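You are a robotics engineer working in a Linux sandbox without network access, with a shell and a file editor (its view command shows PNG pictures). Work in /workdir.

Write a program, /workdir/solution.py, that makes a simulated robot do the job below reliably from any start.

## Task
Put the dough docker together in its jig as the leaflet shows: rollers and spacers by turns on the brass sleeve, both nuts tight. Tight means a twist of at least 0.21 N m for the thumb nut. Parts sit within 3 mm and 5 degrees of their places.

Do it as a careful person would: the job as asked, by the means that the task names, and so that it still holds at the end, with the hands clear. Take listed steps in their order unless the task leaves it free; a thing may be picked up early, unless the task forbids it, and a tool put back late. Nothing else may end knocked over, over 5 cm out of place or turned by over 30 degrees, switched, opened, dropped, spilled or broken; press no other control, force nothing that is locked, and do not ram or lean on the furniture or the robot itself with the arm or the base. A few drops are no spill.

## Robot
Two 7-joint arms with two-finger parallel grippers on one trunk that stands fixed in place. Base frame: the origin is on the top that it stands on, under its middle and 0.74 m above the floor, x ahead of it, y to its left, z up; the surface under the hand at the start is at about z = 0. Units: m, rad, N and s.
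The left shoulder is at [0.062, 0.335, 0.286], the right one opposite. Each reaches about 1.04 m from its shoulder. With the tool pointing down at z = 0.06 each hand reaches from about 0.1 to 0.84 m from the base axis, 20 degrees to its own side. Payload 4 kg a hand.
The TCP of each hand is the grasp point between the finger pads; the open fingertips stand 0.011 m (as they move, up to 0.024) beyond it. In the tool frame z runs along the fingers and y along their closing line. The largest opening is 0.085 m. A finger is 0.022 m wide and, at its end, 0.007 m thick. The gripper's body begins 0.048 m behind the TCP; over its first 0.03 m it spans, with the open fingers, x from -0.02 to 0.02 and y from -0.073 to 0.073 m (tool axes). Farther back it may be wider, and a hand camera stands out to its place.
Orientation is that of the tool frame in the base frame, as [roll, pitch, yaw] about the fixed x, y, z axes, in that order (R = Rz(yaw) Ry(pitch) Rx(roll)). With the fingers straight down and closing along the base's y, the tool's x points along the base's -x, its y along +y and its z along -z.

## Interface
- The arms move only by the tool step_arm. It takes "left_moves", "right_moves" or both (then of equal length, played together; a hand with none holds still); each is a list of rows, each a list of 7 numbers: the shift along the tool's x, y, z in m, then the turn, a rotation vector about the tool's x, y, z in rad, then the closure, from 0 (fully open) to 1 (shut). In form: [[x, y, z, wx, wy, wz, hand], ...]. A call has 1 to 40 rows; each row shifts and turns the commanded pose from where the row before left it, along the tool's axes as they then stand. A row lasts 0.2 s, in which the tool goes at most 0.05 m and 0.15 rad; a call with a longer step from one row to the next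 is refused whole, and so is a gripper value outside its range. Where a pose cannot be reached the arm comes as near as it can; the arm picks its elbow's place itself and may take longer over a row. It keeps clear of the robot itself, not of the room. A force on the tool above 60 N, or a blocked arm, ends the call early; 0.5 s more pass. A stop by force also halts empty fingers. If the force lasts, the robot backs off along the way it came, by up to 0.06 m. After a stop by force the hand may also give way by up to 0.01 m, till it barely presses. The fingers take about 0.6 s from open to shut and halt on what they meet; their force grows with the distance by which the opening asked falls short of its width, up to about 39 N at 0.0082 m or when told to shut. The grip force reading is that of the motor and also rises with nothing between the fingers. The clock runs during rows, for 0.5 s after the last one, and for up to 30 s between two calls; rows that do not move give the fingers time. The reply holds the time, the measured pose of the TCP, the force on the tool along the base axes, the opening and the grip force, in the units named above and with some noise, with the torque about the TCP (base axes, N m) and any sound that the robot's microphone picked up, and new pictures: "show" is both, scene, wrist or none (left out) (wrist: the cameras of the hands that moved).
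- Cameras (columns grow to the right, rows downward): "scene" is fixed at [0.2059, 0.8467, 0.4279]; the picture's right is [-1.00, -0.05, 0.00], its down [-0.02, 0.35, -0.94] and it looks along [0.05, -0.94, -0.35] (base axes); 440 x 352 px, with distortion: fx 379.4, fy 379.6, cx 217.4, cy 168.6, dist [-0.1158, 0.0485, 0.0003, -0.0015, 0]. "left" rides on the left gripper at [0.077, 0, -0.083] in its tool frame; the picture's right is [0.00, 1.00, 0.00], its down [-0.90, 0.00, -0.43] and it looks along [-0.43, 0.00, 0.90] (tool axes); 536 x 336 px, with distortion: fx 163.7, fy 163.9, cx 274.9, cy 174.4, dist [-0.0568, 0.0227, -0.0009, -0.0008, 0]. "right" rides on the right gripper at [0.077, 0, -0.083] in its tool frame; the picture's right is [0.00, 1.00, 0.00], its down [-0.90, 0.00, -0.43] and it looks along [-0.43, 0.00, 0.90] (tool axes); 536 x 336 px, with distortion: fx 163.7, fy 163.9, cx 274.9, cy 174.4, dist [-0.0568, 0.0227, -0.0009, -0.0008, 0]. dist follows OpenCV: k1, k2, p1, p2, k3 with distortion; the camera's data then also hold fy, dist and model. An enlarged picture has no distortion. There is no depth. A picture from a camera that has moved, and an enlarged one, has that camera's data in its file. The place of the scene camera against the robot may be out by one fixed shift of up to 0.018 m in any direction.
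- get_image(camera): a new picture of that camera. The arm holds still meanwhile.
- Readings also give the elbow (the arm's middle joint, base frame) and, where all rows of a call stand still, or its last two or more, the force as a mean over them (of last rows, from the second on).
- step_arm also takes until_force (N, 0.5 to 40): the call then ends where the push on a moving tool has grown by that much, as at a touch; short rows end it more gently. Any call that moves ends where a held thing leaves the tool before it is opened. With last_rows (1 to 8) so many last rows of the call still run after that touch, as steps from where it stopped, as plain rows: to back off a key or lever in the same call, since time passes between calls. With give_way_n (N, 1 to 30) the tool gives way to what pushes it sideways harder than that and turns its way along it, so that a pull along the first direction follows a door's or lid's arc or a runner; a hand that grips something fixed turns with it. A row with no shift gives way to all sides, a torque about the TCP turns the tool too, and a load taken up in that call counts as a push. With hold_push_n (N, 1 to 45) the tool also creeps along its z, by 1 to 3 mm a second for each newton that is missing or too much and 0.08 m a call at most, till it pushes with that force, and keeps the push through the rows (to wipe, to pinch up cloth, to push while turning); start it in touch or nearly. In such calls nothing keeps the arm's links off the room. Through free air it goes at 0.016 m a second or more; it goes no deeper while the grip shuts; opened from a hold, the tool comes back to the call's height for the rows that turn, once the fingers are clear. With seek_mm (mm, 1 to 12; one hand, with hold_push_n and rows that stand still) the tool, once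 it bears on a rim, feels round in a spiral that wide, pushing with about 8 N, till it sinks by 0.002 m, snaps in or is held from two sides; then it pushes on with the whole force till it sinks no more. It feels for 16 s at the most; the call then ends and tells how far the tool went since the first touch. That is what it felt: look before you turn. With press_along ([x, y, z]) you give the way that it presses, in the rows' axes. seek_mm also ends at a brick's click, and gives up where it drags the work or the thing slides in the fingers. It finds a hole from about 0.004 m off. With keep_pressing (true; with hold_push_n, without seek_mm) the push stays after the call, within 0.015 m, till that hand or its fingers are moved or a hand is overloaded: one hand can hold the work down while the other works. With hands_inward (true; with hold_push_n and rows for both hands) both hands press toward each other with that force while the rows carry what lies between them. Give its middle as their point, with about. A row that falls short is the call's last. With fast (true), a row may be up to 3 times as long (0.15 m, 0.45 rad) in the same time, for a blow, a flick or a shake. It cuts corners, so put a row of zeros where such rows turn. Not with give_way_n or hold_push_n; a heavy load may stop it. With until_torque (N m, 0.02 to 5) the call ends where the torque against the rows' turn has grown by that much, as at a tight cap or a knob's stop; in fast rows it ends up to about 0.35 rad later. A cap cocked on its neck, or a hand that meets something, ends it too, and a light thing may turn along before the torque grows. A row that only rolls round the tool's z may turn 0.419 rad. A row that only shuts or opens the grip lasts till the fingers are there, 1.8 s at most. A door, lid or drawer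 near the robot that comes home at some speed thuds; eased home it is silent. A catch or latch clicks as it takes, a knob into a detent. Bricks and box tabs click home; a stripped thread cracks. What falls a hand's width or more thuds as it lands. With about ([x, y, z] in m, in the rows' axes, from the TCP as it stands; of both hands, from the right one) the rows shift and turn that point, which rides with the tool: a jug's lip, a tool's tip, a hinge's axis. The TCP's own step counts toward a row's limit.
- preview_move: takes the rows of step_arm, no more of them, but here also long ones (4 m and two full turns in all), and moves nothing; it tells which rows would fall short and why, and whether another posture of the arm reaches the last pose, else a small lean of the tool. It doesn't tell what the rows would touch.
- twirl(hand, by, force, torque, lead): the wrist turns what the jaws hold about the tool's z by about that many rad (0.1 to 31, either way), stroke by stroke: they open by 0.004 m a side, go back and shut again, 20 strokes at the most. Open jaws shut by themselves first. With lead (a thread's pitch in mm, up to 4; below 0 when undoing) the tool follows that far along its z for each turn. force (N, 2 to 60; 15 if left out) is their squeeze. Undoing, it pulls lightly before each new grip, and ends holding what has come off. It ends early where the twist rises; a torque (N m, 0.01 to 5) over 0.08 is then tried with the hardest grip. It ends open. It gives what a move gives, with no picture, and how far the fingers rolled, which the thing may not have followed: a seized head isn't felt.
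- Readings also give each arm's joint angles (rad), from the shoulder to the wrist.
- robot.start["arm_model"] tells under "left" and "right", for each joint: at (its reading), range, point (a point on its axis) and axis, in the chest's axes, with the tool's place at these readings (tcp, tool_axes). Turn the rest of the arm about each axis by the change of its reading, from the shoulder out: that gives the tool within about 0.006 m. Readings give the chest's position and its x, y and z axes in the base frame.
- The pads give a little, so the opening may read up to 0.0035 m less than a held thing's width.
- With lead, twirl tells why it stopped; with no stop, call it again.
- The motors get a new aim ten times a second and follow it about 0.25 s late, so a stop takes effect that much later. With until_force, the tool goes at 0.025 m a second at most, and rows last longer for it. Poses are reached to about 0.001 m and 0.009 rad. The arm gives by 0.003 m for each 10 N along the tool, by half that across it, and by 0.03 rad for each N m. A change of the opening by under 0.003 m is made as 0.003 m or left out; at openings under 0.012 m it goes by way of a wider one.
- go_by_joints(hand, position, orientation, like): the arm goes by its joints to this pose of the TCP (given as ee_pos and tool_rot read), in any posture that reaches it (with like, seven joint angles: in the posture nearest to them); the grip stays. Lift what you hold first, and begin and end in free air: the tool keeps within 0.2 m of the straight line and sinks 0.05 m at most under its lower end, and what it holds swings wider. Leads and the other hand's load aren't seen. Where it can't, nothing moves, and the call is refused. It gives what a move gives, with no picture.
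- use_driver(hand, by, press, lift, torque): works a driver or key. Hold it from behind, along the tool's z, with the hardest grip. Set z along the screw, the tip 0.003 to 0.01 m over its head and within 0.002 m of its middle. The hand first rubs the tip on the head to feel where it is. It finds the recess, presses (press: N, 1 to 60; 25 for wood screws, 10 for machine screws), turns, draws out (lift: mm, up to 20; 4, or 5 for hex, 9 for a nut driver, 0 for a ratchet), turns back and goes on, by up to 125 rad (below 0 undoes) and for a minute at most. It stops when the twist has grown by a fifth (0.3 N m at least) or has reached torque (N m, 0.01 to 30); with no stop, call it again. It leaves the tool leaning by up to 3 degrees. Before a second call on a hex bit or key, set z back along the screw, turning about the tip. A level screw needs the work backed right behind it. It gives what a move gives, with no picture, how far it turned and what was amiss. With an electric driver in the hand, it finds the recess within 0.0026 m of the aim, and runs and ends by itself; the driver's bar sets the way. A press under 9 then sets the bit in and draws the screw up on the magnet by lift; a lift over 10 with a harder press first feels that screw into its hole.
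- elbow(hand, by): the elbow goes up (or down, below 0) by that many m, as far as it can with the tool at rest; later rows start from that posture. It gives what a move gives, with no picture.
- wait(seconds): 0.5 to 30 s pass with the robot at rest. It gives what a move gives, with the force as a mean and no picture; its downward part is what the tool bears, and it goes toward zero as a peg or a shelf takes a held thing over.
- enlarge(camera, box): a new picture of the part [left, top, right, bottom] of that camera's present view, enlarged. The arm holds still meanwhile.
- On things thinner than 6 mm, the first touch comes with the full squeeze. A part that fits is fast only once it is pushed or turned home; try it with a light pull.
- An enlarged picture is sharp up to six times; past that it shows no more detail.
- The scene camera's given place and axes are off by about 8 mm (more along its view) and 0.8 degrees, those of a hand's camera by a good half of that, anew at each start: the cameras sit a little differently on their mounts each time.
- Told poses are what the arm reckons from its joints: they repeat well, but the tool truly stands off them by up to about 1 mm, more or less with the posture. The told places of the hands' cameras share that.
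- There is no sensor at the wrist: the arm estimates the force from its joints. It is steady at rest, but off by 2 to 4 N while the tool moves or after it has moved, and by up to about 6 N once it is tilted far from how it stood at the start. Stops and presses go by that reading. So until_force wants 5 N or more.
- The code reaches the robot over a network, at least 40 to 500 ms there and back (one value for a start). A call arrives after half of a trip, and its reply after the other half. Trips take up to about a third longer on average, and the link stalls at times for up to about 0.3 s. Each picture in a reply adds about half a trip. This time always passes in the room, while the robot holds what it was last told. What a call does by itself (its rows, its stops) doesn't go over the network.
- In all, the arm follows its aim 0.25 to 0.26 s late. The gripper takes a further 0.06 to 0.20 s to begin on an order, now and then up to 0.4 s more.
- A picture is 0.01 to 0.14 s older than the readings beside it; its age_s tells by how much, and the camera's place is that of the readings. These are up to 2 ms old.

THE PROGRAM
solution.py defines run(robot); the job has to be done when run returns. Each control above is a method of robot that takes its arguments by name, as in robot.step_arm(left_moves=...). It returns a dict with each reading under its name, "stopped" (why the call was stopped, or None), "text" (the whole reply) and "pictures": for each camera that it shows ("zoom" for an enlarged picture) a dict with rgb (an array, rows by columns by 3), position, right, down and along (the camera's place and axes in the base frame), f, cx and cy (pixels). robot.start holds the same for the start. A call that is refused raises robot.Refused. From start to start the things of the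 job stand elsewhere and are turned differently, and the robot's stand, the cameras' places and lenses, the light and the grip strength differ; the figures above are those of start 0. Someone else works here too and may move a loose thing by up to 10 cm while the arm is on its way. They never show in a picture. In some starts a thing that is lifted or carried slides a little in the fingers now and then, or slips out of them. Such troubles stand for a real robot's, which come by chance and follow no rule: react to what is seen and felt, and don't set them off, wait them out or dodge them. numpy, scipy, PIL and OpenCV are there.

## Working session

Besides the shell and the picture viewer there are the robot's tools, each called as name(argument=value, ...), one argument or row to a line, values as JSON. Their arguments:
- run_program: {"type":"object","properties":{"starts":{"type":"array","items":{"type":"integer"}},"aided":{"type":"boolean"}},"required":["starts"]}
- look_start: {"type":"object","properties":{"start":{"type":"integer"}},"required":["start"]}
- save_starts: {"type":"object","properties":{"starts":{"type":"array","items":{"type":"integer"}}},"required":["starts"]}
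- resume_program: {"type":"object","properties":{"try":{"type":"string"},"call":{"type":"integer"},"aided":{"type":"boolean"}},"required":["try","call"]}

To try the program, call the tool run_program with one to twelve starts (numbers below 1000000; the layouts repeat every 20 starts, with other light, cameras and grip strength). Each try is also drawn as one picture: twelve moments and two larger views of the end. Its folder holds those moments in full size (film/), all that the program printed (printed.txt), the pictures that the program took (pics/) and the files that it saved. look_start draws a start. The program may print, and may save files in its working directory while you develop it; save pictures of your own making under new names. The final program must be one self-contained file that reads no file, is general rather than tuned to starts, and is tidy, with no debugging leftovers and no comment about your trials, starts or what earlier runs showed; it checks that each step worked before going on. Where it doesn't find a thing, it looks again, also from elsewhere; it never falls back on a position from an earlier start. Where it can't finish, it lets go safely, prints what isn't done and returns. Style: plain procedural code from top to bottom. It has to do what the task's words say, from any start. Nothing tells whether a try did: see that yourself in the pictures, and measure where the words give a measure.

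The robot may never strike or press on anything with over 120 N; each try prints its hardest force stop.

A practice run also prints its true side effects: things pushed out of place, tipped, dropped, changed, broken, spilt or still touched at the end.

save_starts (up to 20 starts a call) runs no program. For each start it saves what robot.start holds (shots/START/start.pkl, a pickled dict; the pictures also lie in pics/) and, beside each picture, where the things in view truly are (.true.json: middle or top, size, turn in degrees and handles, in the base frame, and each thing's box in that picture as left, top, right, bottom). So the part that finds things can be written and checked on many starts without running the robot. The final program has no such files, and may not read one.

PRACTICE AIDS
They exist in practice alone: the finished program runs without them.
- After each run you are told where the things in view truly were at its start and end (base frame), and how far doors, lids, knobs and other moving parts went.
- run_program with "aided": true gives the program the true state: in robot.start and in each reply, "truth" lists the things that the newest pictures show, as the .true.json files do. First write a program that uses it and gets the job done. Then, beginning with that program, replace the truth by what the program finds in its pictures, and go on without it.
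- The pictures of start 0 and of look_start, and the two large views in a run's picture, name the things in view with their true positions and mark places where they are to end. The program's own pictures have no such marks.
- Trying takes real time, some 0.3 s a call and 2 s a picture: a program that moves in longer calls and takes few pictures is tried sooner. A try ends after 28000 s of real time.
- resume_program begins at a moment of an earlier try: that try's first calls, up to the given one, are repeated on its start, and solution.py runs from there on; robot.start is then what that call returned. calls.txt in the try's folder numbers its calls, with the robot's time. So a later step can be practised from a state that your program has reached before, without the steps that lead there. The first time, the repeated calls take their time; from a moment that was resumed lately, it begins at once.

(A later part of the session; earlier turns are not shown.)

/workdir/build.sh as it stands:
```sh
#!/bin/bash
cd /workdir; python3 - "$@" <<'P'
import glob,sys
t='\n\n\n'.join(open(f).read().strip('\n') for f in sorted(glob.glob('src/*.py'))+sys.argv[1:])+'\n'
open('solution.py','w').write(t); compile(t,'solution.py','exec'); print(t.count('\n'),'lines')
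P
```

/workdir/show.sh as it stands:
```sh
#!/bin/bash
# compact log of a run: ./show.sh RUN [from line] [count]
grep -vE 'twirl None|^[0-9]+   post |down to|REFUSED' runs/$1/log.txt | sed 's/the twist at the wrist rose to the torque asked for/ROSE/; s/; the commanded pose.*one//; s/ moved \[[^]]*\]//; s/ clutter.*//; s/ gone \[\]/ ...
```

run_program(
  starts=[224,227,226,237,220,235,230,223,229,232,238,221],
)

```text
start 224: the program ran to its end; ended at 1259 s after 546 calls; force stops 0; side effects: none; picture: runs/047_start224/film.png
truly, at the start (base frame, m): brass sleeve middle [0.312, 0.333, 0.054], turned 48.0 degrees; wooden grip middle [0.388, 0.083, 0.046], turned 119.0 degrees; pin roller middle [0.26, -0.215, 0.005], turned 72.0 degrees; pin roller middle [0.357, -0.119, 0.005], turned 58.0 degrees; pin roller middle [-0.062, -0.076, 0.005], turned 33.0 degrees; pin roller middle [0.101, -0.044, 0.005], turned 126.0 degrees; green spacer middle [0.301, 0.051, 0.005], turned 166.0 degrees; green spacer middle [0.272, 0.009, 0.005], turned -40.0 degrees; green spacer middle [0.336, 0.112, 0.005], turned 106.0 degrees; green spacer middle [0.393, -0.006, 0.005], turned -21.0 degrees; side plate middle [0.402, 0.312, 0.021], turned 48.0 degrees; thumb nut middle [0.508, 0.146, 0.007], turned 122.0 degrees; thumb nut middle [0.595, 0.213, 0.007], turned 95.0 degrees; almond ring middle [0.457, 0.521, 0.011], turned 45.0 degrees; docker frame middle [0.247, 0.12, 0.069], turned 45.0 degrees; blue parts board middle [0.402, 0.312, 0.015], turned 48.0 degrees
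truly, at the end (base frame, m): brass sleeve middle [0.208, 0.082, 0.063], turned 44.0 degrees; wooden grip middle [0.287, 0.159, 0.063], turned 117.0 degrees; pin roller middle [0.208, 0.081, 0.081], turned 90.0 degrees; pin roller middle [0.208, 0.082, 0.062], turned 105.0 degrees; pin roller middle [0.209, 0.081, 0.101], turned -45.0 degrees; pin roller middle [0.208, 0.082, 0.042], turned 118.0 degrees; pin roller middle [0.208, 0.081, 0.022], turned 139.0 degrees; green spacer middle [0.208, 0.081, 0.032], turned -169.0 degrees; green spacer middle [0.208, 0.082, 0.071], turned -20.0 degrees; green spacer middle [0.208, 0.082, 0.052], turned 126.0 degrees; green spacer middle [0.208, 0.082, 0.091], turned -23.0 degrees; side plate middle [0.247, 0.12, 0.111], turned 44.0 degrees; thumb nut middle [0.208, 0.082, 0.121], turned 142.0 degrees; thumb nut middle [0.287, 0.159, 0.121], turned 96.0 degrees; docker frame middle [0.247, 0.12, 0.069], turned 44.0 degrees; blue parts board middle [0.402, 0.312, 0.015], turned 48.0 degrees

start 227: the program ran to its end; ended at 1413 s after 534 calls; force stops 0; side effects: none; picture: runs/047_start227/film.png
truly, at the start (base frame, m): brass sleeve middle [0.451, -0.296, 0.054], turned -88.0 degrees; wooden grip middle [0.557, -0.12, 0.046], turned -119.0 degrees; pin roller middle [0.282, 0.149, 0.005], turned 34.0 degrees; pin roller middle [0.25, -0.004, 0.005], turned -42.0 degrees; pin roller middle [0.378, 0.22, 0.005], turned -36.0 degrees; pin roller middle [0.466, 0.016, 0.005], turned -104.0 degrees; pin roller middle [0.406, 0.127, 0.005], turned -100.0 degrees; green spacer middle [0.145, -0.052, 0.005], turned -75.0 degrees; green spacer middle [0.263, -0.14, 0.005], turned 70.0 degrees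; green spacer middle [0.206, -0.092, 0.005], turned 164.0 degrees; side plate middle [0.372, -0.344, 0.021], turned -88.0 degrees; thumb nut middle [0.321, -0.319, 0.015], turned -22.0 degrees; thumb nut middle [0.299, -0.42, 0.015], turned 125.0 degrees; almond ring middle [0.495, -0.542, 0.011], turned -90.0 degrees; blue parts board middle [0.372, -0.344, 0.015], turned -88.0 degrees; ring cake leaflet middle [0.673, -0.62, 0.133], turned -90.0 degrees
truly, at the end (base frame, m): brass sleeve middle [0.361, -0.056, 0.063], turned -95.0 degrees; wooden grip middle [0.36, -0.165, 0.063], turned -138.0 degrees; pin roller middle [0.361, -0.056, 0.081], turned 74.0 degrees; pin roller middle [0.36, -0.055, 0.022], turned 5.0 degrees; pin roller middle [0.361, -0.056, 0.101], turned -61.0 degrees; pin roller middle [0.36, -0.056, 0.042], turned -106.0 degrees; pin roller middle [0.361, -0.056, 0.062], turned -122.0 degrees; green spacer middle [0.36, -0.055, 0.071], turned -37.0 degrees; green spacer middle [0.36, -0.056, 0.032], turned 90.0 degrees; green spacer middle [0.361, -0.056, 0.052], turned 177.0 degrees; green spacer middle [0.361, -0.055, 0.091], turned 38.0 degrees; side plate middle [0.36, -0.11, 0.111], turned -90.0 degrees; thumb nut middle [0.361, -0.056, 0.121], turned -29.0 degrees; thumb nut middle [0.359, -0.166, 0.121], turned 97.0 degrees; docker frame middle [0.36, -0.111, 0.069], turned -91.0 degrees; chocolate star topper middle [0.265, -0.725, 0.039], turned -90.0 degrees

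start 226: the program ran to its end; ended at 1257 s after 540 calls; force stops 0; side effects: none; picture: runs/047_start226/film.png
truly, at the start (base frame, m): brass sleeve middle [0.461, -0.277, 0.054], turned -82.0 degrees; wooden grip middle [0.225, -0.206, 0.013], turned 11.0 degrees; pin roller middle [0.154, 0.156, 0.005], turned 177.0 degrees; pin roller middle [0.211, 0.053, 0.005], turned -40.0 degrees; pin roller middle [0.317, 0.227, 0.005], turned -167.0 degrees; pin roller middle [0.318, 0.072, 0.005], turned -179.0 degrees; pin roller middle [0.422, 0.14, 0.005], turned 160.0 degrees; green spacer middle [0.246, -0.063, 0.005], turned -135.0 degrees; green spacer middle [0.149, -0.044, 0.005], turned 108.0 degrees; green spacer middle [0.216, -0.129, 0.005], turned 24.0 degrees; side plate middle [0.388, -0.332, 0.021], turned -82.0 degrees; thumb nut middle [0.171, -0.269, 0.007], turned -76.0 degrees; thumb nut middle [0.215, -0.351, 0.007], turned 4.0 degrees; docker leaflet middle [0.613, 0.072, 0.133], turned -86.0 degrees; almond ring middle [0.495, -0.542, 0.011], turned -90.0 degrees; blue parts board middle [0.388, -0.332, 0.015], turned -82.0 degrees
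truly, at the end (base frame, m): brass sleeve middle [0.36, -0.056, 0.063], turned -68.0 degrees; wooden grip middle [0.359, -0.165, 0.063], turned 116.0 degrees; pin roller middle [0.36, -0.055, 0.081], turned 133.0 degrees; pin roller middle [0.36, -0.056, 0.042], turned -19.0 degrees; pin roller middle [0.36, -0.056, 0.101], turned 178.0 degrees; pin roller middle [0.36, -0.056, 0.022], turned 149.0 degrees; pin roller middle [0.36, -0.055, 0.062], turned 179.0 degrees; side plate middle [0.36, -0.11, 0.111], turned -90.0 degrees; thumb nut middle [0.361, -0.055, 0.121], turned -75.0 degrees; thumb nut middle [0.359, -0.165, 0.121], turned -9.0 degrees; docker frame middle [0.36, -0.11, 0.069], turned -91.0 degrees; chocolate star topper middle [0.265, -0.725, 0.039], turned -90.0 degrees; chocolate figure seven middle [0.235, -0.821, 0.037], turned -90.0 degrees; blue parts board middle [0.388, -0.332, 0.015], turned -82.0 degrees; chocolate figure two middle [0.235, -0.88, 0.037], turned -90.0 degrees; almond ring middle [0.465, -0.69, 0.011], turned -90.0 degrees

start 237: the program ran to its end; ended at 1514 s after 607 calls; force stops 0; side effects: none; picture: runs/047_start237/film.png
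truly, at the start (base frame, m): brass sleeve middle [0.342, -0.202, 0.054], turned -87.0 degrees; wooden grip middle [0.177, -0.094, 0.046], turned -99.0 degrees; pin roller middle [0.228, 0.245, 0.005], turned -56.0 degrees; pin roller middle [0.066, 0.187, 0.005], turned -31.0 degrees; pin roller middle [0.205, 0.364, 0.005], turned -130.0 degrees; pin roller middle [0.225, 0.13, 0.005], turned 72.0 degrees; pin roller middle [0.384, 0.157, 0.005], turned -42.0 degrees; green spacer middle [0.138, 0.067, 0.005], turned -83.0 degrees; green spacer middle [0.188, 0.0, 0.005], turned 88.0 degrees; green spacer middle [0.088, 0.059, 0.005], turned 42.0 degrees; green spacer middle [0.107, -0.071, 0.005], turned 169.0 degrees; side plate middle [0.265, -0.252, 0.021], turned -87.0 degrees; thumb nut middle [0.137, -0.227, 0.012], turned 84.0 degrees; thumb nut middle [0.172, -0.302, 0.015], turned 9.0 degrees; docker leaflet middle [0.544, 0.21, 0.133], turned -89.0 degrees; docker frame middle [0.26, -0.01, 0.069], turned -90.0 degrees
truly, at the end (base frame, m): brass sleeve middle [0.261, 0.045, 0.063], turned -69.0 degrees; wooden grip middle [0.26, -0.066, 0.063], turned -102.0 degrees; pin roller middle [0.26, 0.045, 0.062], turned -57.0 degrees; pin roller middle [0.26, 0.045, 0.081], turned -44.0 degrees; pin roller middle [0.26, 0.045, 0.101], turned -149.0 degrees; pin roller middle [0.26, 0.044, 0.022], turned -1.0 degrees; pin roller middle [0.261, 0.046, 0.042], turned -43.0 degrees; green spacer middle [0.261, 0.045, 0.032], turned 104.0 degrees; side plate middle [0.26, -0.011, 0.111], turned -90.0 degrees; thumb nut middle [0.259, -0.065, 0.121], turned 111.0 degrees; thumb nut middle [0.261, 0.045, 0.121], turned -2.0 degrees; docker frame middle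 [0.26, -0.01, 0.069], turned -91.0 degrees; blue parts board middle [0.265, -0.252, 0.015], turned -87.0 degrees; chocolate figure seven middle [0.135, -0.72, 0.037], turned -90.0 degrees; chocolate star topper middle [0.165, -0.625, 0.039], turned -90.0 degrees; chocolate figure two middle [0.135, -0.78, 0.037], turned -90.0 degrees

start 220: the program ran to its end; ended at 1314 s after 534 calls; force stops 0; side effects: none; picture: runs/047_start220/film.png
truly, at the start (base frame, m): brass sleeve middle [0.407, -0.312, 0.054], turned -96.0 degrees; wooden grip middle [0.488, -0.227, 0.046], turned 138.0 degrees; pin roller middle [0.129, 0.238, 0.005], turned -47.0 degrees; pin roller middle [0.172, 0.091, 0.005], turned -35.0 degrees; pin roller middle [0.27, 0.159, 0.005], turned -155.0 degrees; pin roller middle [0.318, 0.065, 0.005], turned 177.0 degrees; pin roller middle [0.363, 0.171, 0.005], turned 142.0 degrees; green spacer middle [0.221, -0.053, 0.005], turned 51.0 degrees; green spacer middle [0.162, -0.067, 0.005], turned 113.0 degrees; green spacer middle [0.204, -0.188, 0.005], turned -131.0 degrees; side plate middle [0.323, -0.349, 0.021], turned -96.0 degrees; thumb nut middle [0.084, -0.176, 0.007], turned -98.0 degrees; thumb nut middle [0.235, -0.316, 0.015], turned -161.0 degrees; docker leaflet middle [0.546, 0.205, 0.133], turned -98.0 degrees; blue parts board middle [0.323, -0.349, 0.015], turned -96.0 degrees; docker frame middle [0.31, -0.11, 0.069], turned -90.0 degrees
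truly, at the end (base frame, m): brass sleeve middle [0.31, -0.055, 0.063], turned -71.0 degrees; wooden grip middle [0.309, -0.165, 0.063], turned 159.0 degrees; pin roller middle [0.31, -0.055, 0.101], turned -91.0 degrees; pin roller middle [0.31, -0.054, 0.042], turned -17.0 degrees; pin roller middle [0.31, -0.055, 0.062], turned 119.0 degrees; pin roller middle [0.31, -0.055, 0.022], turned 180.0 degrees; pin roller middle [0.31, -0.055, 0.081], turned 134.0 degrees; green spacer middle [0.31, -0.055, 0.032], turned 55.0 degrees; green spacer middle [0.31, -0.054, 0.091], turned -176.0 degrees; green spacer middle [0.31, -0.055, 0.071], turned 135.0 degrees; green spacer middle [0.31, -0.055, 0.052], turned -107.0 degrees; side plate middle [0.309, -0.11, 0.111], turned -91.0 degrees; thumb nut middle [0.31, -0.165, 0.121], turned -81.0 degrees; thumb nut middle [0.311, -0.055, 0.121], turned -168.0 degrees; docker frame middle [0.31, -0.11, 0.069], turned -91.0 degrees; chocolate star topper middle [0.215, -0.725, 0.039], turned -90.0 degrees

start 235: the program ran to its end; ended at 1199 s after 515 calls; force stops 0; side effects: none; picture: runs/047_start235/film.png
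truly, at the start (base frame, m): brass sleeve middle [0.711, 0.092, 0.054], turned -8.0 degrees; wooden grip middle [0.758, 0.055, 0.054], turned 132.0 degrees; pin roller middle [0.179, -0.097, 0.005], turned 100.0 degrees; pin roller middle [0.325, -0.109, 0.005], turned -57.0 degrees; pin roller middle [0.165, 0.073, 0.005], turned 79.0 degrees; pin roller middle [0.329, 0.004, 0.005], turned -23.0 degrees; pin roller middle [0.275, 0.1, 0.005], turned 66.0 degrees; green spacer middle [0.399, -0.216, 0.005], turned -154.0 degrees; green spacer middle [0.572, -0.234, 0.005], turned -111.0 degrees; green spacer middle [0.458, -0.116, 0.005], turned -5.0 degrees; green spacer middle [0.566, -0.138, 0.005], turned -40.0 degrees; side plate middle [0.744, 0.006, 0.021], turned -8.0 degrees; thumb nut middle [0.657, -0.098, 0.015], turned 116.0 degrees; thumb nut middle [0.793, -0.213, 0.007], turned 9.0 degrees; docker leaflet middle [0.412, 0.265, 0.133], turned 1.0 degrees; docker frame middle [0.51, -0.04, 0.069], turned 0.0 degrees
truly, at the end (base frame, m): brass sleeve middle [0.455, -0.04, 0.063], turned -32.0 degrees; wooden grip middle [0.565, -0.041, 0.063], turned 151.0 degrees; pin roller middle [0.455, -0.041, 0.081], turned 165.0 degrees; pin roller middle [0.455, -0.04, 0.042], turned -46.0 degrees; pin roller middle [0.456, -0.041, 0.101], turned 29.0 degrees; pin roller middle [0.455, -0.04, 0.022], turned -30.0 degrees; pin roller middle [0.456, -0.04, 0.062], turned 60.0 degrees; green spacer middle [0.455, -0.041, 0.091], turned -122.0 degrees; green spacer middle [0.456, -0.04, 0.071], turned -93.0 degrees; green spacer middle [0.455, -0.04, 0.032], turned 29.0 degrees; green spacer middle [0.456, -0.04, 0.052], turned -24.0 degrees; side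 plate middle [0.511, -0.04, 0.111], turned 0.0 degrees; thumb nut middle [0.456, -0.039, 0.121], turned 100.0 degrees; thumb nut middle [0.566, -0.041, 0.121], turned 2.0 degrees; docker frame middle [0.511, -0.04, 0.069], turned -1.0 degrees; blue parts board middle [0.744, 0.006, 0.015], turned -8.0 degrees

start 230: the program ran to its end; ended at 1582 s after 599 calls; force stops 0; side effects: none; picture: runs/047_start230/film.png
truly, at the start (base frame, m): brass sleeve middle [0.4, -0.25, 0.054], turned -90.0 degrees; wooden grip middle [0.601, -0.169, 0.046], turned -69.0 degrees; pin roller middle [0.183, 0.219, 0.005], turned 78.0 degrees; pin roller middle [0.22, 0.125, 0.005], turned 15.0 degrees; pin roller middle [0.306, 0.295, 0.005], turned -103.0 degrees; pin roller middle [0.419, 0.115, 0.005], turned -5.0 degrees; pin roller middle [0.328, 0.179, 0.005], turned 113.0 degrees; green spacer middle [0.198, -0.005, 0.005], turned 62.0 degrees; green spacer middle [0.126, 0.028, 0.005], turned 158.0 degrees; green spacer middle [0.089, -0.146, 0.005], turned 147.0 degrees; green spacer middle [0.216, -0.12, 0.005], turned -31.0 degrees; side plate middle [0.32, -0.295, 0.021], turned -90.0 degrees; thumb nut middle [0.231, -0.189, 0.012], turned -60.0 degrees; thumb nut middle [0.164, -0.238, 0.007], turned 46.0 degrees; ring cake leaflet middle [0.623, -0.57, 0.133], turned -90.0 degrees; almond ring middle [0.445, -0.492, 0.011], turned -90.0 degrees
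truly, at the end (base frame, m): brass sleeve middle [0.31, -0.005, 0.063], turned -68.0 degrees; wooden grip middle [0.309, -0.115, 0.063], turned -91.0 degrees; pin roller middle [0.31, -0.004, 0.081], turned 45.0 degrees; pin roller middle [0.309, -0.004, 0.022], turned -61.0 degrees; pin roller middle [0.31, -0.004, 0.101], turned 150.0 degrees; pin roller middle [0.31, -0.004, 0.042], turned -46.0 degrees; pin roller middle [0.31, -0.005, 0.062], turned 60.0 degrees; green spacer middle [0.31, -0.004, 0.052], turned 74.0 degrees; green spacer middle [0.31, -0.004, 0.071], turned 174.0 degrees; green spacer middle [0.31, -0.005, 0.091], turned -173.0 degrees; green spacer middle [0.31, -0.005, 0.032], turned -9.0 degrees; side plate middle [0.309, -0.06, 0.111], turned -91.0 degrees; thumb nut middle [0.311, -0.005, 0.121], turned -80.0 degrees; thumb nut middle [0.309, -0.115, 0.121], turned 43.0 degrees; docker frame middle [0.31, -0.06, 0.069], turned -91.0 degrees; blue parts board middle [0.32, -0.295, 0.015], turned -90.0 degrees

start 223: the program ran to its end; ended at 1295 s after 546 calls; force stops 0; side effects: none; picture: runs/047_start223/film.png
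truly, at the start (base frame, m): brass sleeve middle [0.422, -0.259, 0.054], turned -91.0 degrees; wooden grip middle [0.27, -0.325, 0.054], turned -137.0 degrees; pin roller middle [0.156, 0.249, 0.005], turned 65.0 degrees; pin roller middle [0.103, 0.097, 0.005], turned -93.0 degrees; pin roller middle [0.348, 0.258, 0.005], turned -27.0 degrees; pin roller middle [0.433, -0.003, 0.005], turned 178.0 degrees; pin roller middle [0.392, 0.142, 0.005], turned -176.0 degrees; green spacer middle [0.258, 0.077, 0.005], turned -149.0 degrees; green spacer middle [0.199, 0.078, 0.005], turned 138.0 degrees; green spacer middle [0.175, 0.001, 0.005], turned -5.0 degrees; green spacer middle [0.178, -0.171, 0.005], turned -153.0 degrees; side plate middle [0.341, -0.302, 0.021], turned -91.0 degrees; thumb nut middle [0.256, -0.218, 0.015], turned 37.0 degrees; thumb nut middle [0.128, -0.261, 0.007], turned 87.0 degrees; docker leaflet middle [0.6, 0.258, 0.133], turned -87.0 degrees; blue parts board middle [0.341, -0.302, 0.015], turned -91.0 degrees
truly, at the end (base frame, m): brass sleeve middle [0.31, -0.005, 0.063], turned -71.0 degrees; wooden grip middle [0.31, -0.115, 0.063], turned -170.0 degrees; pin roller middle [0.31, -0.004, 0.101], turned 30.0 degrees; pin roller middle [0.31, -0.005, 0.062], turned -121.0 degrees; pin roller middle [0.31, -0.004, 0.081], turned -76.0 degrees; pin roller middle [0.31, -0.005, 0.022], turned 149.0 degrees; pin roller middle [0.311, -0.005, 0.042], turned 164.0 degrees; green spacer middle [0.31, -0.004, 0.032], turned -153.0 degrees; green spacer middle [0.31, -0.004, 0.091], turned 148.0 degrees; green spacer middle [0.31, -0.004, 0.052], turned 7.0 degrees; green spacer middle [0.31, -0.004, 0.071], turned -120.0 degrees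; side plate middle [0.31, -0.06, 0.111], turned -90.0 degrees; thumb nut middle [0.311, -0.005, 0.121], turned 45.0 degrees; thumb nut middle [0.309, -0.115, 0.121], turned 70.0 degrees; docker frame middle [0.31, -0.06, 0.069], turned -91.0 degrees; blue parts board middle [0.341, -0.302, 0.015], turned -91.0 degrees

start 229: the program ran to its end; ended at 1222 s after 556 calls; force stops 0; side effects: none; picture: runs/047_start229/film.png
truly, at the start (base frame, m): brass sleeve middle [0.484, -0.363, 0.054], turned -93.0 degrees; wooden grip middle [0.489, -0.237, 0.046], turned 69.0 degrees; pin roller middle [0.121, 0.087, 0.005], turned -178.0 degrees; pin roller middle [0.21, 0.05, 0.005], turned -78.0 degrees; pin roller middle [0.38, 0.216, 0.005], turned -24.0 degrees; pin roller middle [0.373, 0.016, 0.005], turned -174.0 degrees; pin roller middle [0.471, 0.065, 0.005], turned 32.0 degrees; green spacer middle [0.166, -0.174, 0.005], turned -97.0 degrees; green spacer middle [0.256, -0.099, 0.005], turned -58.0 degrees; green spacer middle [0.2, -0.25, 0.005], turned -29.0 degrees; green spacer middle [0.267, -0.227, 0.005], turned -118.0 degrees; side plate middle [0.401, -0.403, 0.021], turned -93.0 degrees; thumb nut middle [0.203, -0.406, 0.007], turned -59.0 degrees; thumb nut middle [0.131, -0.393, 0.007], turned 70.0 degrees; docker leaflet middle [0.672, -0.025, 0.133], turned -91.0 degrees; blue parts board middle [0.401, -0.403, 0.015], turned -93.0 degrees
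truly, at the end (base frame, m): brass sleeve middle [0.359, -0.106, 0.063], turned -53.0 degrees; wooden grip middle [0.36, -0.216, 0.063], turned 74.0 degrees; pin roller middle [0.359, -0.105, 0.081], turned 166.0 degrees; pin roller middle [0.359, -0.106, 0.062], turned -88.0 degrees; pin roller middle [0.359, -0.106, 0.101], turned -59.0 degrees; pin roller middle [0.358, -0.106, 0.022], turned -179.0 degrees; pin roller middle [0.359, -0.106, 0.042], turned 16.0 degrees; green spacer middle [0.359, -0.105, 0.091], turned -72.0 degrees; green spacer middle [0.359, -0.105, 0.052], turned -86.0 degrees; green spacer middle [0.358, -0.106, 0.071], turned -5.0 degrees; green spacer middle [0.358, -0.106, 0.032], turned 174.0 degrees; side plate middle [0.359, -0.161, 0.111], turned -89.0 degrees; thumb nut middle [0.359, -0.105, 0.121], turned -48.0 degrees; thumb nut middle [0.361, -0.215, 0.121], turned 27.0 degrees; docker frame middle [0.36, -0.16, 0.069], turned -89.0 degrees; blue parts board middle [0.401, -0.403, 0.015], turned -93.0 degrees

start 232: the program ran to its end; ended at 1174 s after 523 calls; force stops 0; side effects: none; picture: runs/047_start232/film.png
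truly, at the start (base frame, m): brass sleeve middle [0.398, -0.318, 0.054], turned -91.0 degrees; wooden grip middle [0.204, -0.446, 0.054], turned 159.0 degrees; pin roller middle [0.228, 0.266, 0.005], turned -169.0 degrees; pin roller middle [0.259, 0.069, 0.005], turned 8.0 degrees; pin roller middle [0.455, -0.006, 0.005], turned 91.0 degrees; pin roller middle [0.413, 0.122, 0.005], turned -93.0 degrees; green spacer middle [0.148, -0.011, 0.005], turned -78.0 degrees; green spacer middle [0.225, -0.1, 0.005], turned 45.0 degrees; green spacer middle [0.15, -0.134, 0.005], turned 50.0 degrees; green spacer middle [0.156, -0.186, 0.005], turned -87.0 degrees; side plate middle [0.318, -0.362, 0.021], turned -91.0 degrees; thumb nut middle [0.246, -0.231, 0.007], turned -98.0 degrees; thumb nut middle [0.269, -0.425, 0.015], turned 175.0 degrees; docker leaflet middle [0.624, 0.11, 0.133], turned -90.0 degrees; almond ring middle [0.445, -0.542, 0.011], turned -90.0 degrees; ring cake leaflet middle [0.623, -0.62, 0.133], turned -90.0 degrees
truly, at the end (base frame, m): brass sleeve middle [0.311, -0.055, 0.063], turned -68.0 degrees; wooden grip middle [0.309, -0.166, 0.063], turned -145.0 degrees; pin roller middle [0.31, -0.055, 0.101], turned 149.0 degrees; pin roller middle [0.31, -0.055, 0.081], turned -106.0 degrees; pin roller middle [0.31, -0.055, 0.042], turned 12.0 degrees; pin roller middle [0.31, -0.055, 0.022], turned 89.0 degrees; pin roller middle [0.31, -0.055, 0.062], turned -122.0 degrees; green spacer middle [0.31, -0.055, 0.032], turned 62.0 degrees; side plate middle [0.31, -0.111, 0.111], turned -91.0 degrees; thumb nut middle [0.311, -0.055, 0.121], turned -118.0 degrees; thumb nut middle [0.31, -0.165, 0.121], turned 155.0 degrees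; docker frame middle [0.31, -0.11, 0.069], turned -90.0 degrees; chocolate star topper middle [0.215, -0.725, 0.039], turned -90.0 degrees; chocolate figure seven middle [0.185, -0.821, 0.037], turned -90.0 degrees; blue parts board middle [0.318, -0.362, 0.015], turned -91.0 degrees; almond ring middle [0.415, -0.69, 0.011], turned -90.0 degrees

start 238: the program ran to its end; ended at 1329 s after 548 calls; force stops 0; side effects: none; picture: runs/047_start238/film.png
truly, at the start (base frame, m): brass sleeve middle [0.462, -0.301, 0.054], turned -89.0 degrees; wooden grip middle [0.472, -0.044, 0.046], turned 168.0 degrees; pin roller middle [0.207, 0.25, 0.005], turned 46.0 degrees; pin roller middle [0.252, 0.045, 0.005], turned -162.0 degrees; pin roller middle [0.339, 0.259, 0.005], turned 79.0 degrees; pin roller middle [0.375, 0.032, 0.005], turned 176.0 degrees; pin roller middle [0.358, 0.127, 0.005], turned -157.0 degrees; green spacer middle [0.214, -0.026, 0.005], turned -138.0 degrees; green spacer middle [0.163, -0.146, 0.005], turned -156.0 degrees; green spacer middle [0.269, -0.138, 0.005], turned -162.0 degrees; green spacer middle [0.156, -0.209, 0.005], turned -115.0 degrees; side plate middle [0.383, -0.347, 0.021], turned -89.0 degrees; thumb nut middle [0.295, -0.428, 0.015], turned -28.0 degrees; blue parts board middle [0.383, -0.347, 0.015], turned -89.0 degrees; almond ring middle [0.495, -0.542, 0.011], turned -90.0 degrees; docker leaflet middle [0.637, 0.043, 0.133], turned -87.0 degrees
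truly, at the end (base frame, m): brass sleeve middle [0.361, -0.056, 0.063], turned -93.0 degrees; wooden grip middle [0.36, -0.166, 0.063], turned 166.0 degrees; pin roller middle [0.36, -0.056, 0.101], turned 0.0 degrees; pin roller middle [0.361, -0.056, 0.042], turned -169.0 degrees; pin roller middle [0.361, -0.056, 0.081], turned -14.0 degrees; pin roller middle [0.36, -0.056, 0.022], turned 151.0 degrees; pin roller middle [0.361, -0.056, 0.062], turned -180.0 degrees; green spacer middle [0.36, -0.056, 0.052], turned -115.0 degrees; green spacer middle [0.361, -0.056, 0.071], turned -131.0 degrees; green spacer middle [0.361, -0.056, 0.032], turned -151.0 degrees; green spacer middle [0.361, -0.056, 0.091], turned -84.0 degrees; side plate middle [0.361, -0.111, 0.111], turned -91.0 degrees; thumb nut middle [0.359, -0.166, 0.121], turned 49.0 degrees; thumb nut middle [0.361, -0.056, 0.121], turned -43.0 degrees; docker frame middle [0.36, -0.111, 0.069], turned -91.0 degrees; blue parts board middle [0.383, -0.347, 0.015], turned -89.0 degrees

start 221: the program ran to its end; ended at 1296 s after 587 calls; force stops 0; side effects: none; picture: runs/047_start221/film.png
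truly, at the start (base frame, m): brass sleeve middle [0.466, -0.305, 0.054], turned -86.0 degrees; wooden grip middle [0.443, -0.085, 0.046], turned 96.0 degrees; pin roller middle [0.252, 0.247, 0.005], turned 63.0 degrees; pin roller middle [0.218, 0.123, 0.005], turned -97.0 degrees; pin roller middle [0.391, 0.273, 0.005], turned -170.0 degrees; pin roller middle [0.377, 0.091, 0.005], turned 146.0 degrees; pin roller middle [0.489, 0.121, 0.005], turned 152.0 degrees; green spacer middle [0.302, 0.07, 0.005], turned 40.0 degrees; green spacer middle [0.274, -0.067, 0.005], turned -49.0 degrees; green spacer middle [0.263, -0.207, 0.005], turned -161.0 degrees; green spacer middle [0.21, -0.196, 0.005], turned 105.0 degrees; side plate middle [0.389, -0.355, 0.021], turned -86.0 degrees; thumb nut middle [0.16, -0.129, 0.007], turned 17.0 degrees; thumb nut middle [0.321, -0.426, 0.015], turned -31.0 degrees; blue parts board middle [0.389, -0.355, 0.015], turned -86.0 degrees; docker frame middle [0.36, -0.11, 0.069], turned -90.0 degrees
truly, at the end (base frame, m): brass sleeve middle [0.361, -0.054, 0.063], turned -92.0 degrees; wooden grip middle [0.36, -0.165, 0.063], turned 105.0 degrees; pin roller middle [0.36, -0.055, 0.081], turned 46.0 degrees; pin roller middle [0.36, -0.055, 0.062], turned -90.0 degrees; pin roller middle [0.36, -0.055, 0.101], turned 150.0 degrees; pin roller middle [0.361, -0.054, 0.022], turned 157.0 degrees; pin roller middle [0.36, -0.054, 0.042], turned 136.0 degrees; green spacer middle [0.36, -0.054, 0.091], turned 27.0 degrees; green spacer middle [0.36, -0.054, 0.071], turned -19.0 degrees; green spacer middle [0.36, -0.055, 0.032], turned -133.0 degrees; green spacer middle [0.36, -0.054, 0.052], turned 166.0 degrees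; side plate middle [0.361, -0.11, 0.111], turned -91.0 degrees; thumb nut middle [0.361, -0.055, 0.121], turned 43.0 degrees; thumb nut middle [0.359, -0.165, 0.121], turned 2.0 degrees; docker frame middle [0.36, -0.11, 0.069], turned -91.0 degrees; blue parts board middle [0.389, -0.355, 0.015], turned -86.0 degrees
```

```bash
cd /workdir && cp -r src src_047 && cp solution.py solution_047.py && for d in runs/047_start*; do echo "== $d: printed $(wc -c < $d/printed.txt) bytes: $(head -c 200 $d/printed.txt)"; done; ls runs/047_start224; grep -n twirl runs/047_start224/calls.txt | cut -c1-260
```

```text
== runs/047_start220: printed 0 bytes: 
== runs/047_start221: printed 0 bytes: 
== runs/047_start223: printed 0 bytes: 
== runs/047_start224: printed 0 bytes: 
== runs/047_start226: printed 0 bytes: 
== runs/047_start227: printed 0 bytes: 
== runs/047_start229: printed 0 bytes: 
== runs/047_start230: printed 0 bytes: 
== runs/047_start232: printed 0 bytes: 
== runs/047_start235: printed 0 bytes: 
== runs/047_start237: printed 0 bytes: 
== runs/047_start238: printed 0 bytes: 
calls.txt
film
film.png
pics
printed.txt
solution.py
477:477 820.8 s twirl
479:479 870.5 s twirl
481:481 929.3 s twirl
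483:483 955.5 s twirl
485:485 968.3 s twirl
487:487 980.6 s twirl
526:526 1081.4 s twirl
528:528 1141.3 s twirl
530:530 1201.3 s twirl
532:532 1227.0 s twirl
534:534 1239.8 s twirl
536:536 1252.5 s twirl
```

View /workdir/runs/047_start221/film.png

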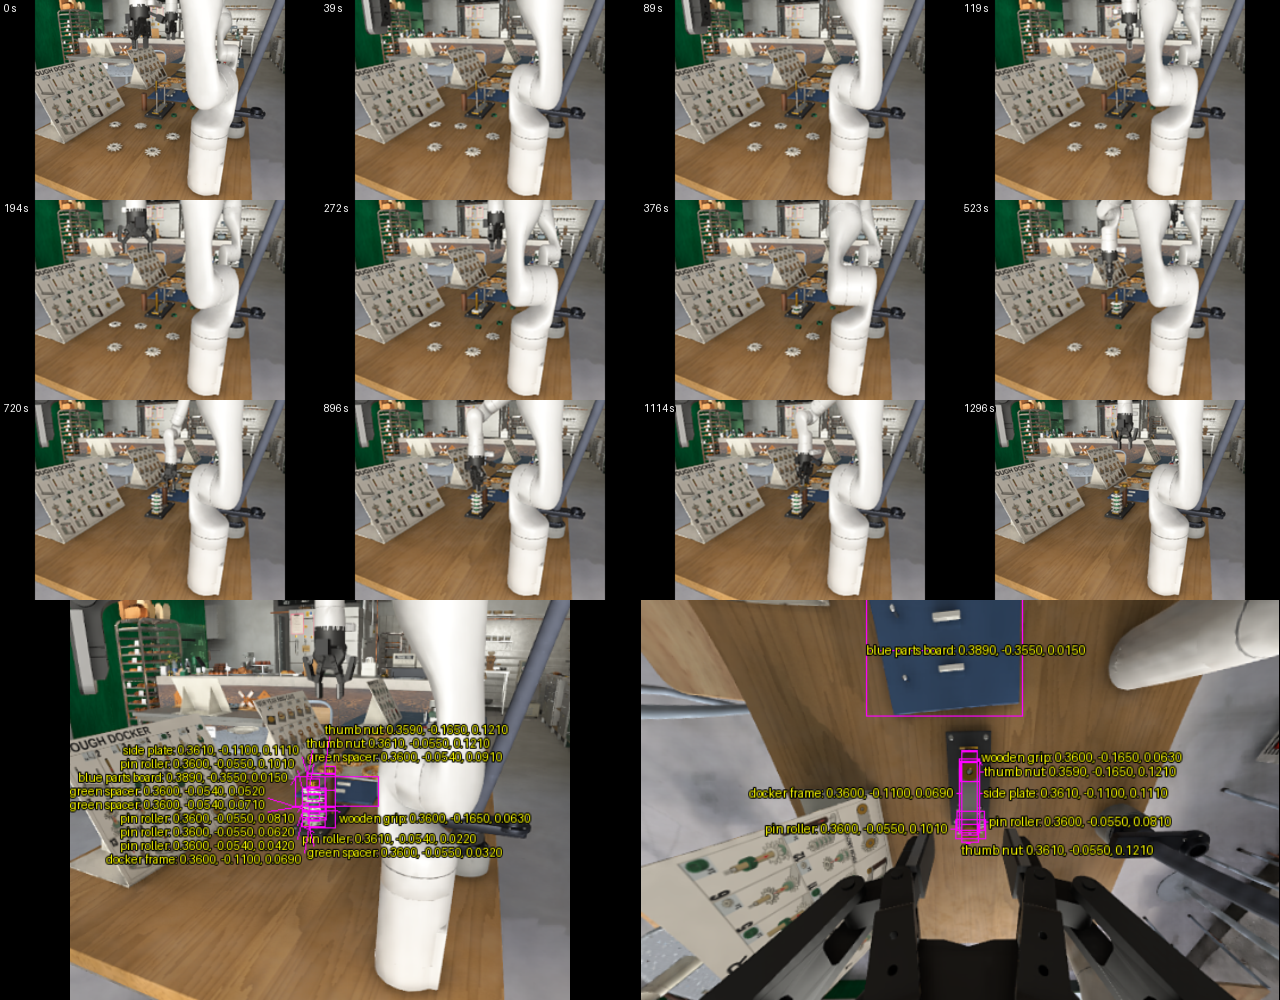

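```bash
cd /workdir && cat mkresume.py && cat dev/log.py && ls dev && ls runs/041_start210 && ./show.sh 041_start210 1 40 170
```

```text
# python3 mkresume.py RUN STEP [extra dev files] -> builds solution.py that goes on from that step; prints the call number
import sys,pickle,base64,subprocess,zlib
run,k=sys.argv[1],int(sys.argv[2]); raw=open(f'runs/{run}/state_{k:02d}.pkl','rb').read(); st=pickle.loads(raw)
open('dev/resume.py','w').write('''import base64,zlib
_ST=pickle.loads(zlib.decompress(base64.b64decode("%s")))
def begin(robot):
    vars(S).update(_ST); S.robot=robot; S.count-=1
    for l in S.lenses.values(): l['rgb']=np.zeros(l['shape'])
    if abs(robot.start['clock']-S.now['clock'])>1:
        S.now.update(robot.start); S.aim={h:tool(h) for h in HANDS}; S.asked={h:opening(h) for h in HANDS}; S.missed=[at_height(S.jig.p,0)]
    S.surveyed=True
def survey(): pass
_leaflet=leaflet
def leaflet(): return _leaflet()[%d:%s]
'''%(base64.b64encode(zlib.compress(raw)).decode(),k,__import__('os').environ.get('UPTO','')))
subprocess.run(['./build.sh','dev/log.py','dev/resume.py']+sys.argv[3:])
print([l for l in open(f'runs/{run}/calls.txt') if abs(float(l.split()[1])-st['now']['clock'])<0.45])
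import pickle, time as _time
_LOG=open('log.txt','w')
def say(*a): print(round(S.now['clock']),*a,file=_LOG,flush=True)
def mm(v): return np.round(np.asarray(v)*1e3,1).tolist()
def plain(v): return {k:x for k,x in vars(v).items() if k not in('tone','tensors')}
def overlay(name,v,things):
    im=v.rgb[:,:,::-1].copy()
    for t in things:
        for u in project(v,outline(v,t)[0]):
            if abs(u).max()<2000: cv2.circle(im,tuple(np.round(u*16).astype(int).tolist()),12,(0,0,255),-1,cv2.LINE_AA,4)
    cv2.imwrite(f"o_{S.now['clock']:06.1f}_{name}.jpg",im)
def wrap(name,after,before=None):
    f=globals()[name]
    def g(*a,**k):
        b=before(*a,**k) if before else None
        r=f(*a,**k); after(r,b,*a,**k); return r
    globals()[name]=g
FITS=[]; DUMP=dict(pairs=None,tiles=[],calib=[],examine=[],hand=[],post=[])
def _f(r,b,views,part,*a,**k): FITS.append((views,part)); del FITS[:-40]
wrap('fit',_f)
def _call(r,b,control,**k):
    extra=[l for l in r['text'].split('\n') if l and not l.startswith(('left','right','chest','clock','stopped','fingers rolled','strokes','stops so far','hardest press'))]
    if control!='enlarge' and ((r['stopped'] and 'as much as was asked' not in r['stopped']) or extra or control=='twirl'): say('   !',control,r['stopped'],extra,mm(tool(S.busy or 'left')[0]),r.get('fingers rolled',''))
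wrap('call',_call)
wrap('find_jig',lambda r,b: say('jig',mm(S.jig.p),round(np.degrees(heading(S.jig.R[:,0]))),round(FITS[-1][1].score,2)))
def _room(r,b,pairs): say('room',len(S.room)); DUMP['pairs']=[[plain(v) for v in p] for p in pairs]
wrap('map_room',_room)
def _fm(r,b,hand,views): DUMP['calib'].append([plain(v) for v in views]); say('calib',hand,mm(FITS[-1][1].p),np.round(S.mount_error[hand]*[1e3,1e3,1e3,57.3,57.3,57.3],2).tolist(),round(FITS[-1][1].score,2))
wrap('fit_mount',_fm)
def _np(r,b,view,kinds):
    DUMP['tiles'].append(plain(view))
    if S.surveyed:
        new=[(p.kind,mm(p.p),round(p.score,2)) for p in S.parts if all(p is not o for o in b)]; gone=[(p.kind,mm(p.p)) for p in b if all(p is not o for o in S.parts)]
        if new or gone: say('  noted new',new,'gone',gone); overlay('note',view,S.parts)
wrap('note_parts',_np,lambda *a: list(S.parts))
def _sv(r,b): S.surveyed=True; DUMP['ntiles']=len(DUMP['tiles']); say('parts',*[f"{p.kind}{np.round(p.p*1e3).astype(int).tolist()}{'' if upright(p) else 'T'}:{p.score:.2f}" for p in sorted(S.parts,key=lambda p:p.kind)],'bare',len(S.bare))
wrap('survey',_sv,lambda: setattr(S,'surveyed',False))
def _ex(r,b,hand,part):
    views,seen=FITS[-1]; seen=part if r else seen; DUMP['examine'].append(([plain(v) for v in views],part.kind,b,seen.p,seen.R))
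    say('examine',hand,part.kind,r,mm(seen.p),'moved',mm(seen.p-b),'tilt',round(np.degrees(np.arccos(np.clip(seen.R[2,2],-1,1)))),round(seen.score,2),'clutter',len(seen.clutter)); overlay('ex',views[0],[seen])
wrap('examine',_ex,lambda hand,part: part.p.copy())
wrap('grasp',lambda r,b,way,part: say('  grasp',r,'lean',round(np.degrees(np.arccos(min(1,-way.poses[1][1][2,2])))),'cost',round(way.cost,2),'w',opening(way.hand),S.now[way.hand+'_grip_force']))
def _mh(r,h0,hand):
    h=S.held[hand]; v=FITS[-1][0][0]; DUMP['hand'].append((plain(v),h0.kind,h0.p,h0.R))
    say('  in hand',mm(h.p-h0.p),np.round(np.degrees(h0.R@turn_between(h0.R,h.R)),1).tolist(),'stay/slid',round(FITS[-2][1].score,2),round(FITS[-1][1].score,2),'w',opening(hand)); overlay('hand',v,[in_base(h,v.tool)])
wrap('measure_in_hand',_mh,lambda hand: S.held[hand])
wrap('find_posts',lambda r,b,hand,xs: say('  post',mm(S.jig.p-b)[:2],[round(f[1].score,2) for f in FITS[-len(xs):]]),lambda *a: S.jig.p.copy())
wrap('lower_onto_post',lambda r,b,hand,step: r or say('  NOT LOWERED',mm(tool(hand)[0])))
wrap('carry_across',lambda r,b,way: r or say('  high route',np.round(way.angles[1]-joints(way.hand),1).tolist()))
_call0=call
def call(control,**k):
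    try: return _call0(control,**k)
    except S.robot.Refused as e:
        say('   ! REFUSED',control,k.get('hand'),str(e)[:60],mm(k.get('position',0)),np.round(k.get('like',0),1).tolist(),'from',np.round(joints(k.get('hand','left')),1).tolist()); raise
_ch=check_hold
def check_hold(hand):
    try: _ch(hand)
    except Slipped: say('  SLIPPED',S.held[hand].kind,mm(tool(hand)[0]),opening(hand)); raise
def _hp(r,b,hand,step):
    v,p=FITS[-1]; DUMP['post'].append((plain(v[0]),vars(step),S.jig.p,S.jig.R)); say('  on post',step.kind,r and mm(r),round(p.score,2)); overlay('on',v[0],[p])
wrap('height_on_post',_hp)
wrap('feel_for_bore',lambda r,b,hand: say('  SEEK from',mm(b),'to',mm(tool(hand)[0])),lambda hand: tool(hand)[0])
def _mv(r,b,hand,poses,**k):
    if k.get('until_force')==8: say('    down to',mm(in_base(S.held[hand],tool(hand)).p[2]-underside(S.held[hand].kind)),'off',mm(tool(hand)[0]-poses[-1][0])[:2],'skew',mm(S.skew[hand]))
    elif k.get('hold_push_n'): say('    slide ended',mm(tool(hand)[0]),S.now[hand+'_wrist_force'])
    elif not r and not k.get('until_force'): say('   ! move short',mm(tool(hand)[0]),mm(poses[-1][0]),np.round(joints(hand),2).tolist())
wrap('move',_mv)
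def _save(step):
    st={k:v for k,v in vars(S).items() if k not in('robot','now','lenses')}; st['lenses']={h:dict({k:S.lenses[h][k] for k in('f','cx','cy','dist')},shape=S.lenses[h]['rgb'].shape) for h in HANDS}
    S.count=st['count']=getattr(S,'count',-1)+1; st['now']={k:v for k,v in S.now.items() if k not in('pictures','truth','arm_model')}
    pickle.dump(st,open(f"state_{S.count:02d}.pkl",'wb')); say('STEP',S.count,step.kind,'at',S.now['clock'])
wrap('do_step',lambda *a: None,_save)
wrap('jiggle',lambda r,b,hand: say('  JIGGLED from',mm(b),'to',mm(tool(hand)[0]),S.now['stopped']),lambda hand: tool(hand)[0])
wrap('screw_on',lambda r,b,*a: say('  screwed',r))
wrap('slide_clear',lambda r,b,part: say('  SLID',part.kind,mm(part.p),'to',mm(tool(S.busy)[0])))
wrap('set_down',lambda r,b,*a: say('  SET DOWN'))
wrap('press_down',lambda r,b,*a: say('  PRESSED'))
wrap('take',lambda r,b,step: r or say('  TAKE FAILED',step.kind))
wrap('plan_grasp',lambda r,b,part,step,refused,c: (r is None or refused) and say('  plan',part.kind,mm(part.p),r and r.hand,'refused',len(refused)))
_run=run
def run(robot):
    t0=_time.process_time()
    try: _run(robot)
    finally:
        say('END cpu',round(_time.process_time()-t0))
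        DUMP.update(skew=S.skew,mount=S.mount,err=S.mount_error,jigs={h:(j.p,j.R) for h,j in S.calibrated.items()},arms={h:vars(a) for h,a in S.arms.items()},room=S.room)
        pickle.dump(DUMP,open('dump.pkl','wb'))
collect.py
drop.py
exp.py
log.py
middrop.py
neardrop.py
nuts.py
press.py
resume.py
rim.py
risetest.py
short.py
twist.py
twist2.py
calls.txt
dump.pkl
film
film.png
log.txt
o_0170.0_ex.jpg
o_0187.2_hand.jpg
o_0201.3_on.jpg
o_0220.1_ex.jpg
o_0237.8_hand.jpg
o_0257.4_on.jpg
o_0273.8_ex.jpg
o_0289.8_hand.jpg
o_0309.6_on.jpg
o_0325.4_ex.jpg
o_0341.9_hand.jpg
o_0359.1_on.jpg
o_0372.1_ex.jpg
o_0388.0_hand.jpg
o_0404.6_on.jpg
o_0419.0_ex.jpg
o_0435.6_hand.jpg
o_0452.9_on.jpg
o_0466.4_ex.jpg
o_0494.9_on.jpg
o_0505.3_note.jpg
o_0518.8_ex.jpg
o_0536.0_hand.jpg
o_0552.7_on.jpg
o_0575.2_ex.jpg
o_0591.9_hand.jpg
o_0603.7_on.jpg
o_0628.8_ex.jpg
o_0645.8_hand.jpg
o_0657.3_on.jpg
o_0678.9_ex.jpg
o_0695.4_hand.jpg
o_0713.4_on.jpg
o_0737.6_ex.jpg
o_0862.4_note.jpg
o_0873.6_ex.jpg
o_0890.9_hand.jpg
o_0905.2_on.jpg
o_0926.7_ex.jpg
o_0941.4_ex.jpg
o_0958.0_hand.jpg
o_0968.9_on.jpg
o_0988.1_ex.jpg
o_1004.4_ex.jpg
o_1021.9_hand.jpg
o_1038.8_note.jpg
o_1055.1_ex.jpg
o_1071.5_hand.jpg
o_1081.5_on.jpg
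o_1314.0_on.jpg
o_1331.4_note.jpg
o_1340.8_ex.jpg
o_1376.5_on.jpg
o_1389.4_note.jpg
o_1404.4_ex.jpg
o_1420.9_hand.jpg
o_1431.3_on.jpg
o_1667.9_on.jpg
pics
printed.txt
solution.py
state_00.pkl
state_01.pkl
state_02.pkl
state_03.pkl
state_04.pkl
state_05.pkl
state_06.pkl
state_07.pkl
state_08.pkl
state_09.pkl
state_10.pkl
state_11.pkl
state_12.pkl
state_13.pkl
8 jig [312.6, -54.4, 0.0] 89 0.35
57 room 441
94 calib right [309.6, -59.6, 0.1] [-1.65, -1.02, 12.49, 0.23, -0.12, -0.68] 0.83
139 calib left [309.6, -59.8, 0.1] [-0.55, 0.27, -6.26, 0.42, -0.01, -0.8] 0.81
139 room 436
139 parts grip[310, -184, 22]T:0.84 grip[318, -407, 20]T:0.62 nut[232, -185, 10]:0.86 nut[164, -238, 12]:0.85 plate[318, -294, 21]:0.93 roller[419, 114, 9]:0.77 roller[32
139 STEP 0 sleeve at 138.9
170 examine left sleeve True [399.6, -249.8, 54.0] tilt 0 0.89
182   grasp True lean 0 cost 0.03 w 0.0132 43.6
187   in hand [0.2, -0.2, 0.0] [-0.1, 0.0, 0.0] stay/slid 0.88 0.86 w 0.0132
201   on post sleeve -1.5 0.67
201 STEP 1 roller at 201.3
220 examine left roller True [219.3, 125.2, 5.0] tilt 0 0.84
232   grasp True lean 6 cost 0.89 w 0.0548 43.7
238   in hand [-0.6, -0.2, 0.0] [0.1, -0.2, -0.0] stay/slid 0.84 0.85 w 0.0548
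257   on post roller -3.0 0.63
257 STEP 2 spacer at 257.4
274 examine left spacer True [215.3, -119.6, 5.0] tilt 0 0.93
286   grasp True lean 0 cost 0.19 w 0.028 43.5
290   in hand [0.1, -0.2, 0.0] [-0.0, -0.3, -0.0] stay/slid 0.87 0.87 w 0.028
310   on post spacer -0.3 0.64
310 STEP 3 roller at 309.6
325 examine left roller True [418.6, 115.0, 5.0] tilt 0 0.86
338   grasp True lean 0 cost 0.14 w 0.0548 43.8
342   in hand [0.4, -0.3, -0.0] [0.1, -0.2, -0.2] stay/slid 0.79 0.79 w 0.0548
359   on post roller -3.7 0.59
359 STEP 4 spacer at 359.1
372 examine left spacer True [197.4, -4.8, 5.0] tilt 0 0.91
384   grasp True lean 0 cost 0.34 w 0.028 43.8
388   in hand [0.2, -0.3, 0.0] [0.0, -0.3, -0.0] stay/slid 0.84 0.84 w 0.028
405   on post spacer -0.9 0.7
405 STEP 5 roller at 404.6
419 examine left roller True [327.1, 179.6, 5.0] tilt 0 0.84
431   grasp True lean 0 cost 0.59 w 0.0548 43.9
436   in hand [0.2, -0.2, 0.0] [0.0, -0.2, 0.1] stay/slid 0.77 0.77 w 0.0548
453   on post roller -1.6 0.63
453 STEP 6 spacer at 452.9
466 examine left spacer True [126.0, 28.4, 5.0] tilt 0 0.92
478   grasp True lean 0 cost 0.59 w 0.0272 44.0
482    ! step_arm stopped in row 12 (left hand): the held thing left the tool ['heard: thud'] [271.5, -3.8, 193.0] 
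```

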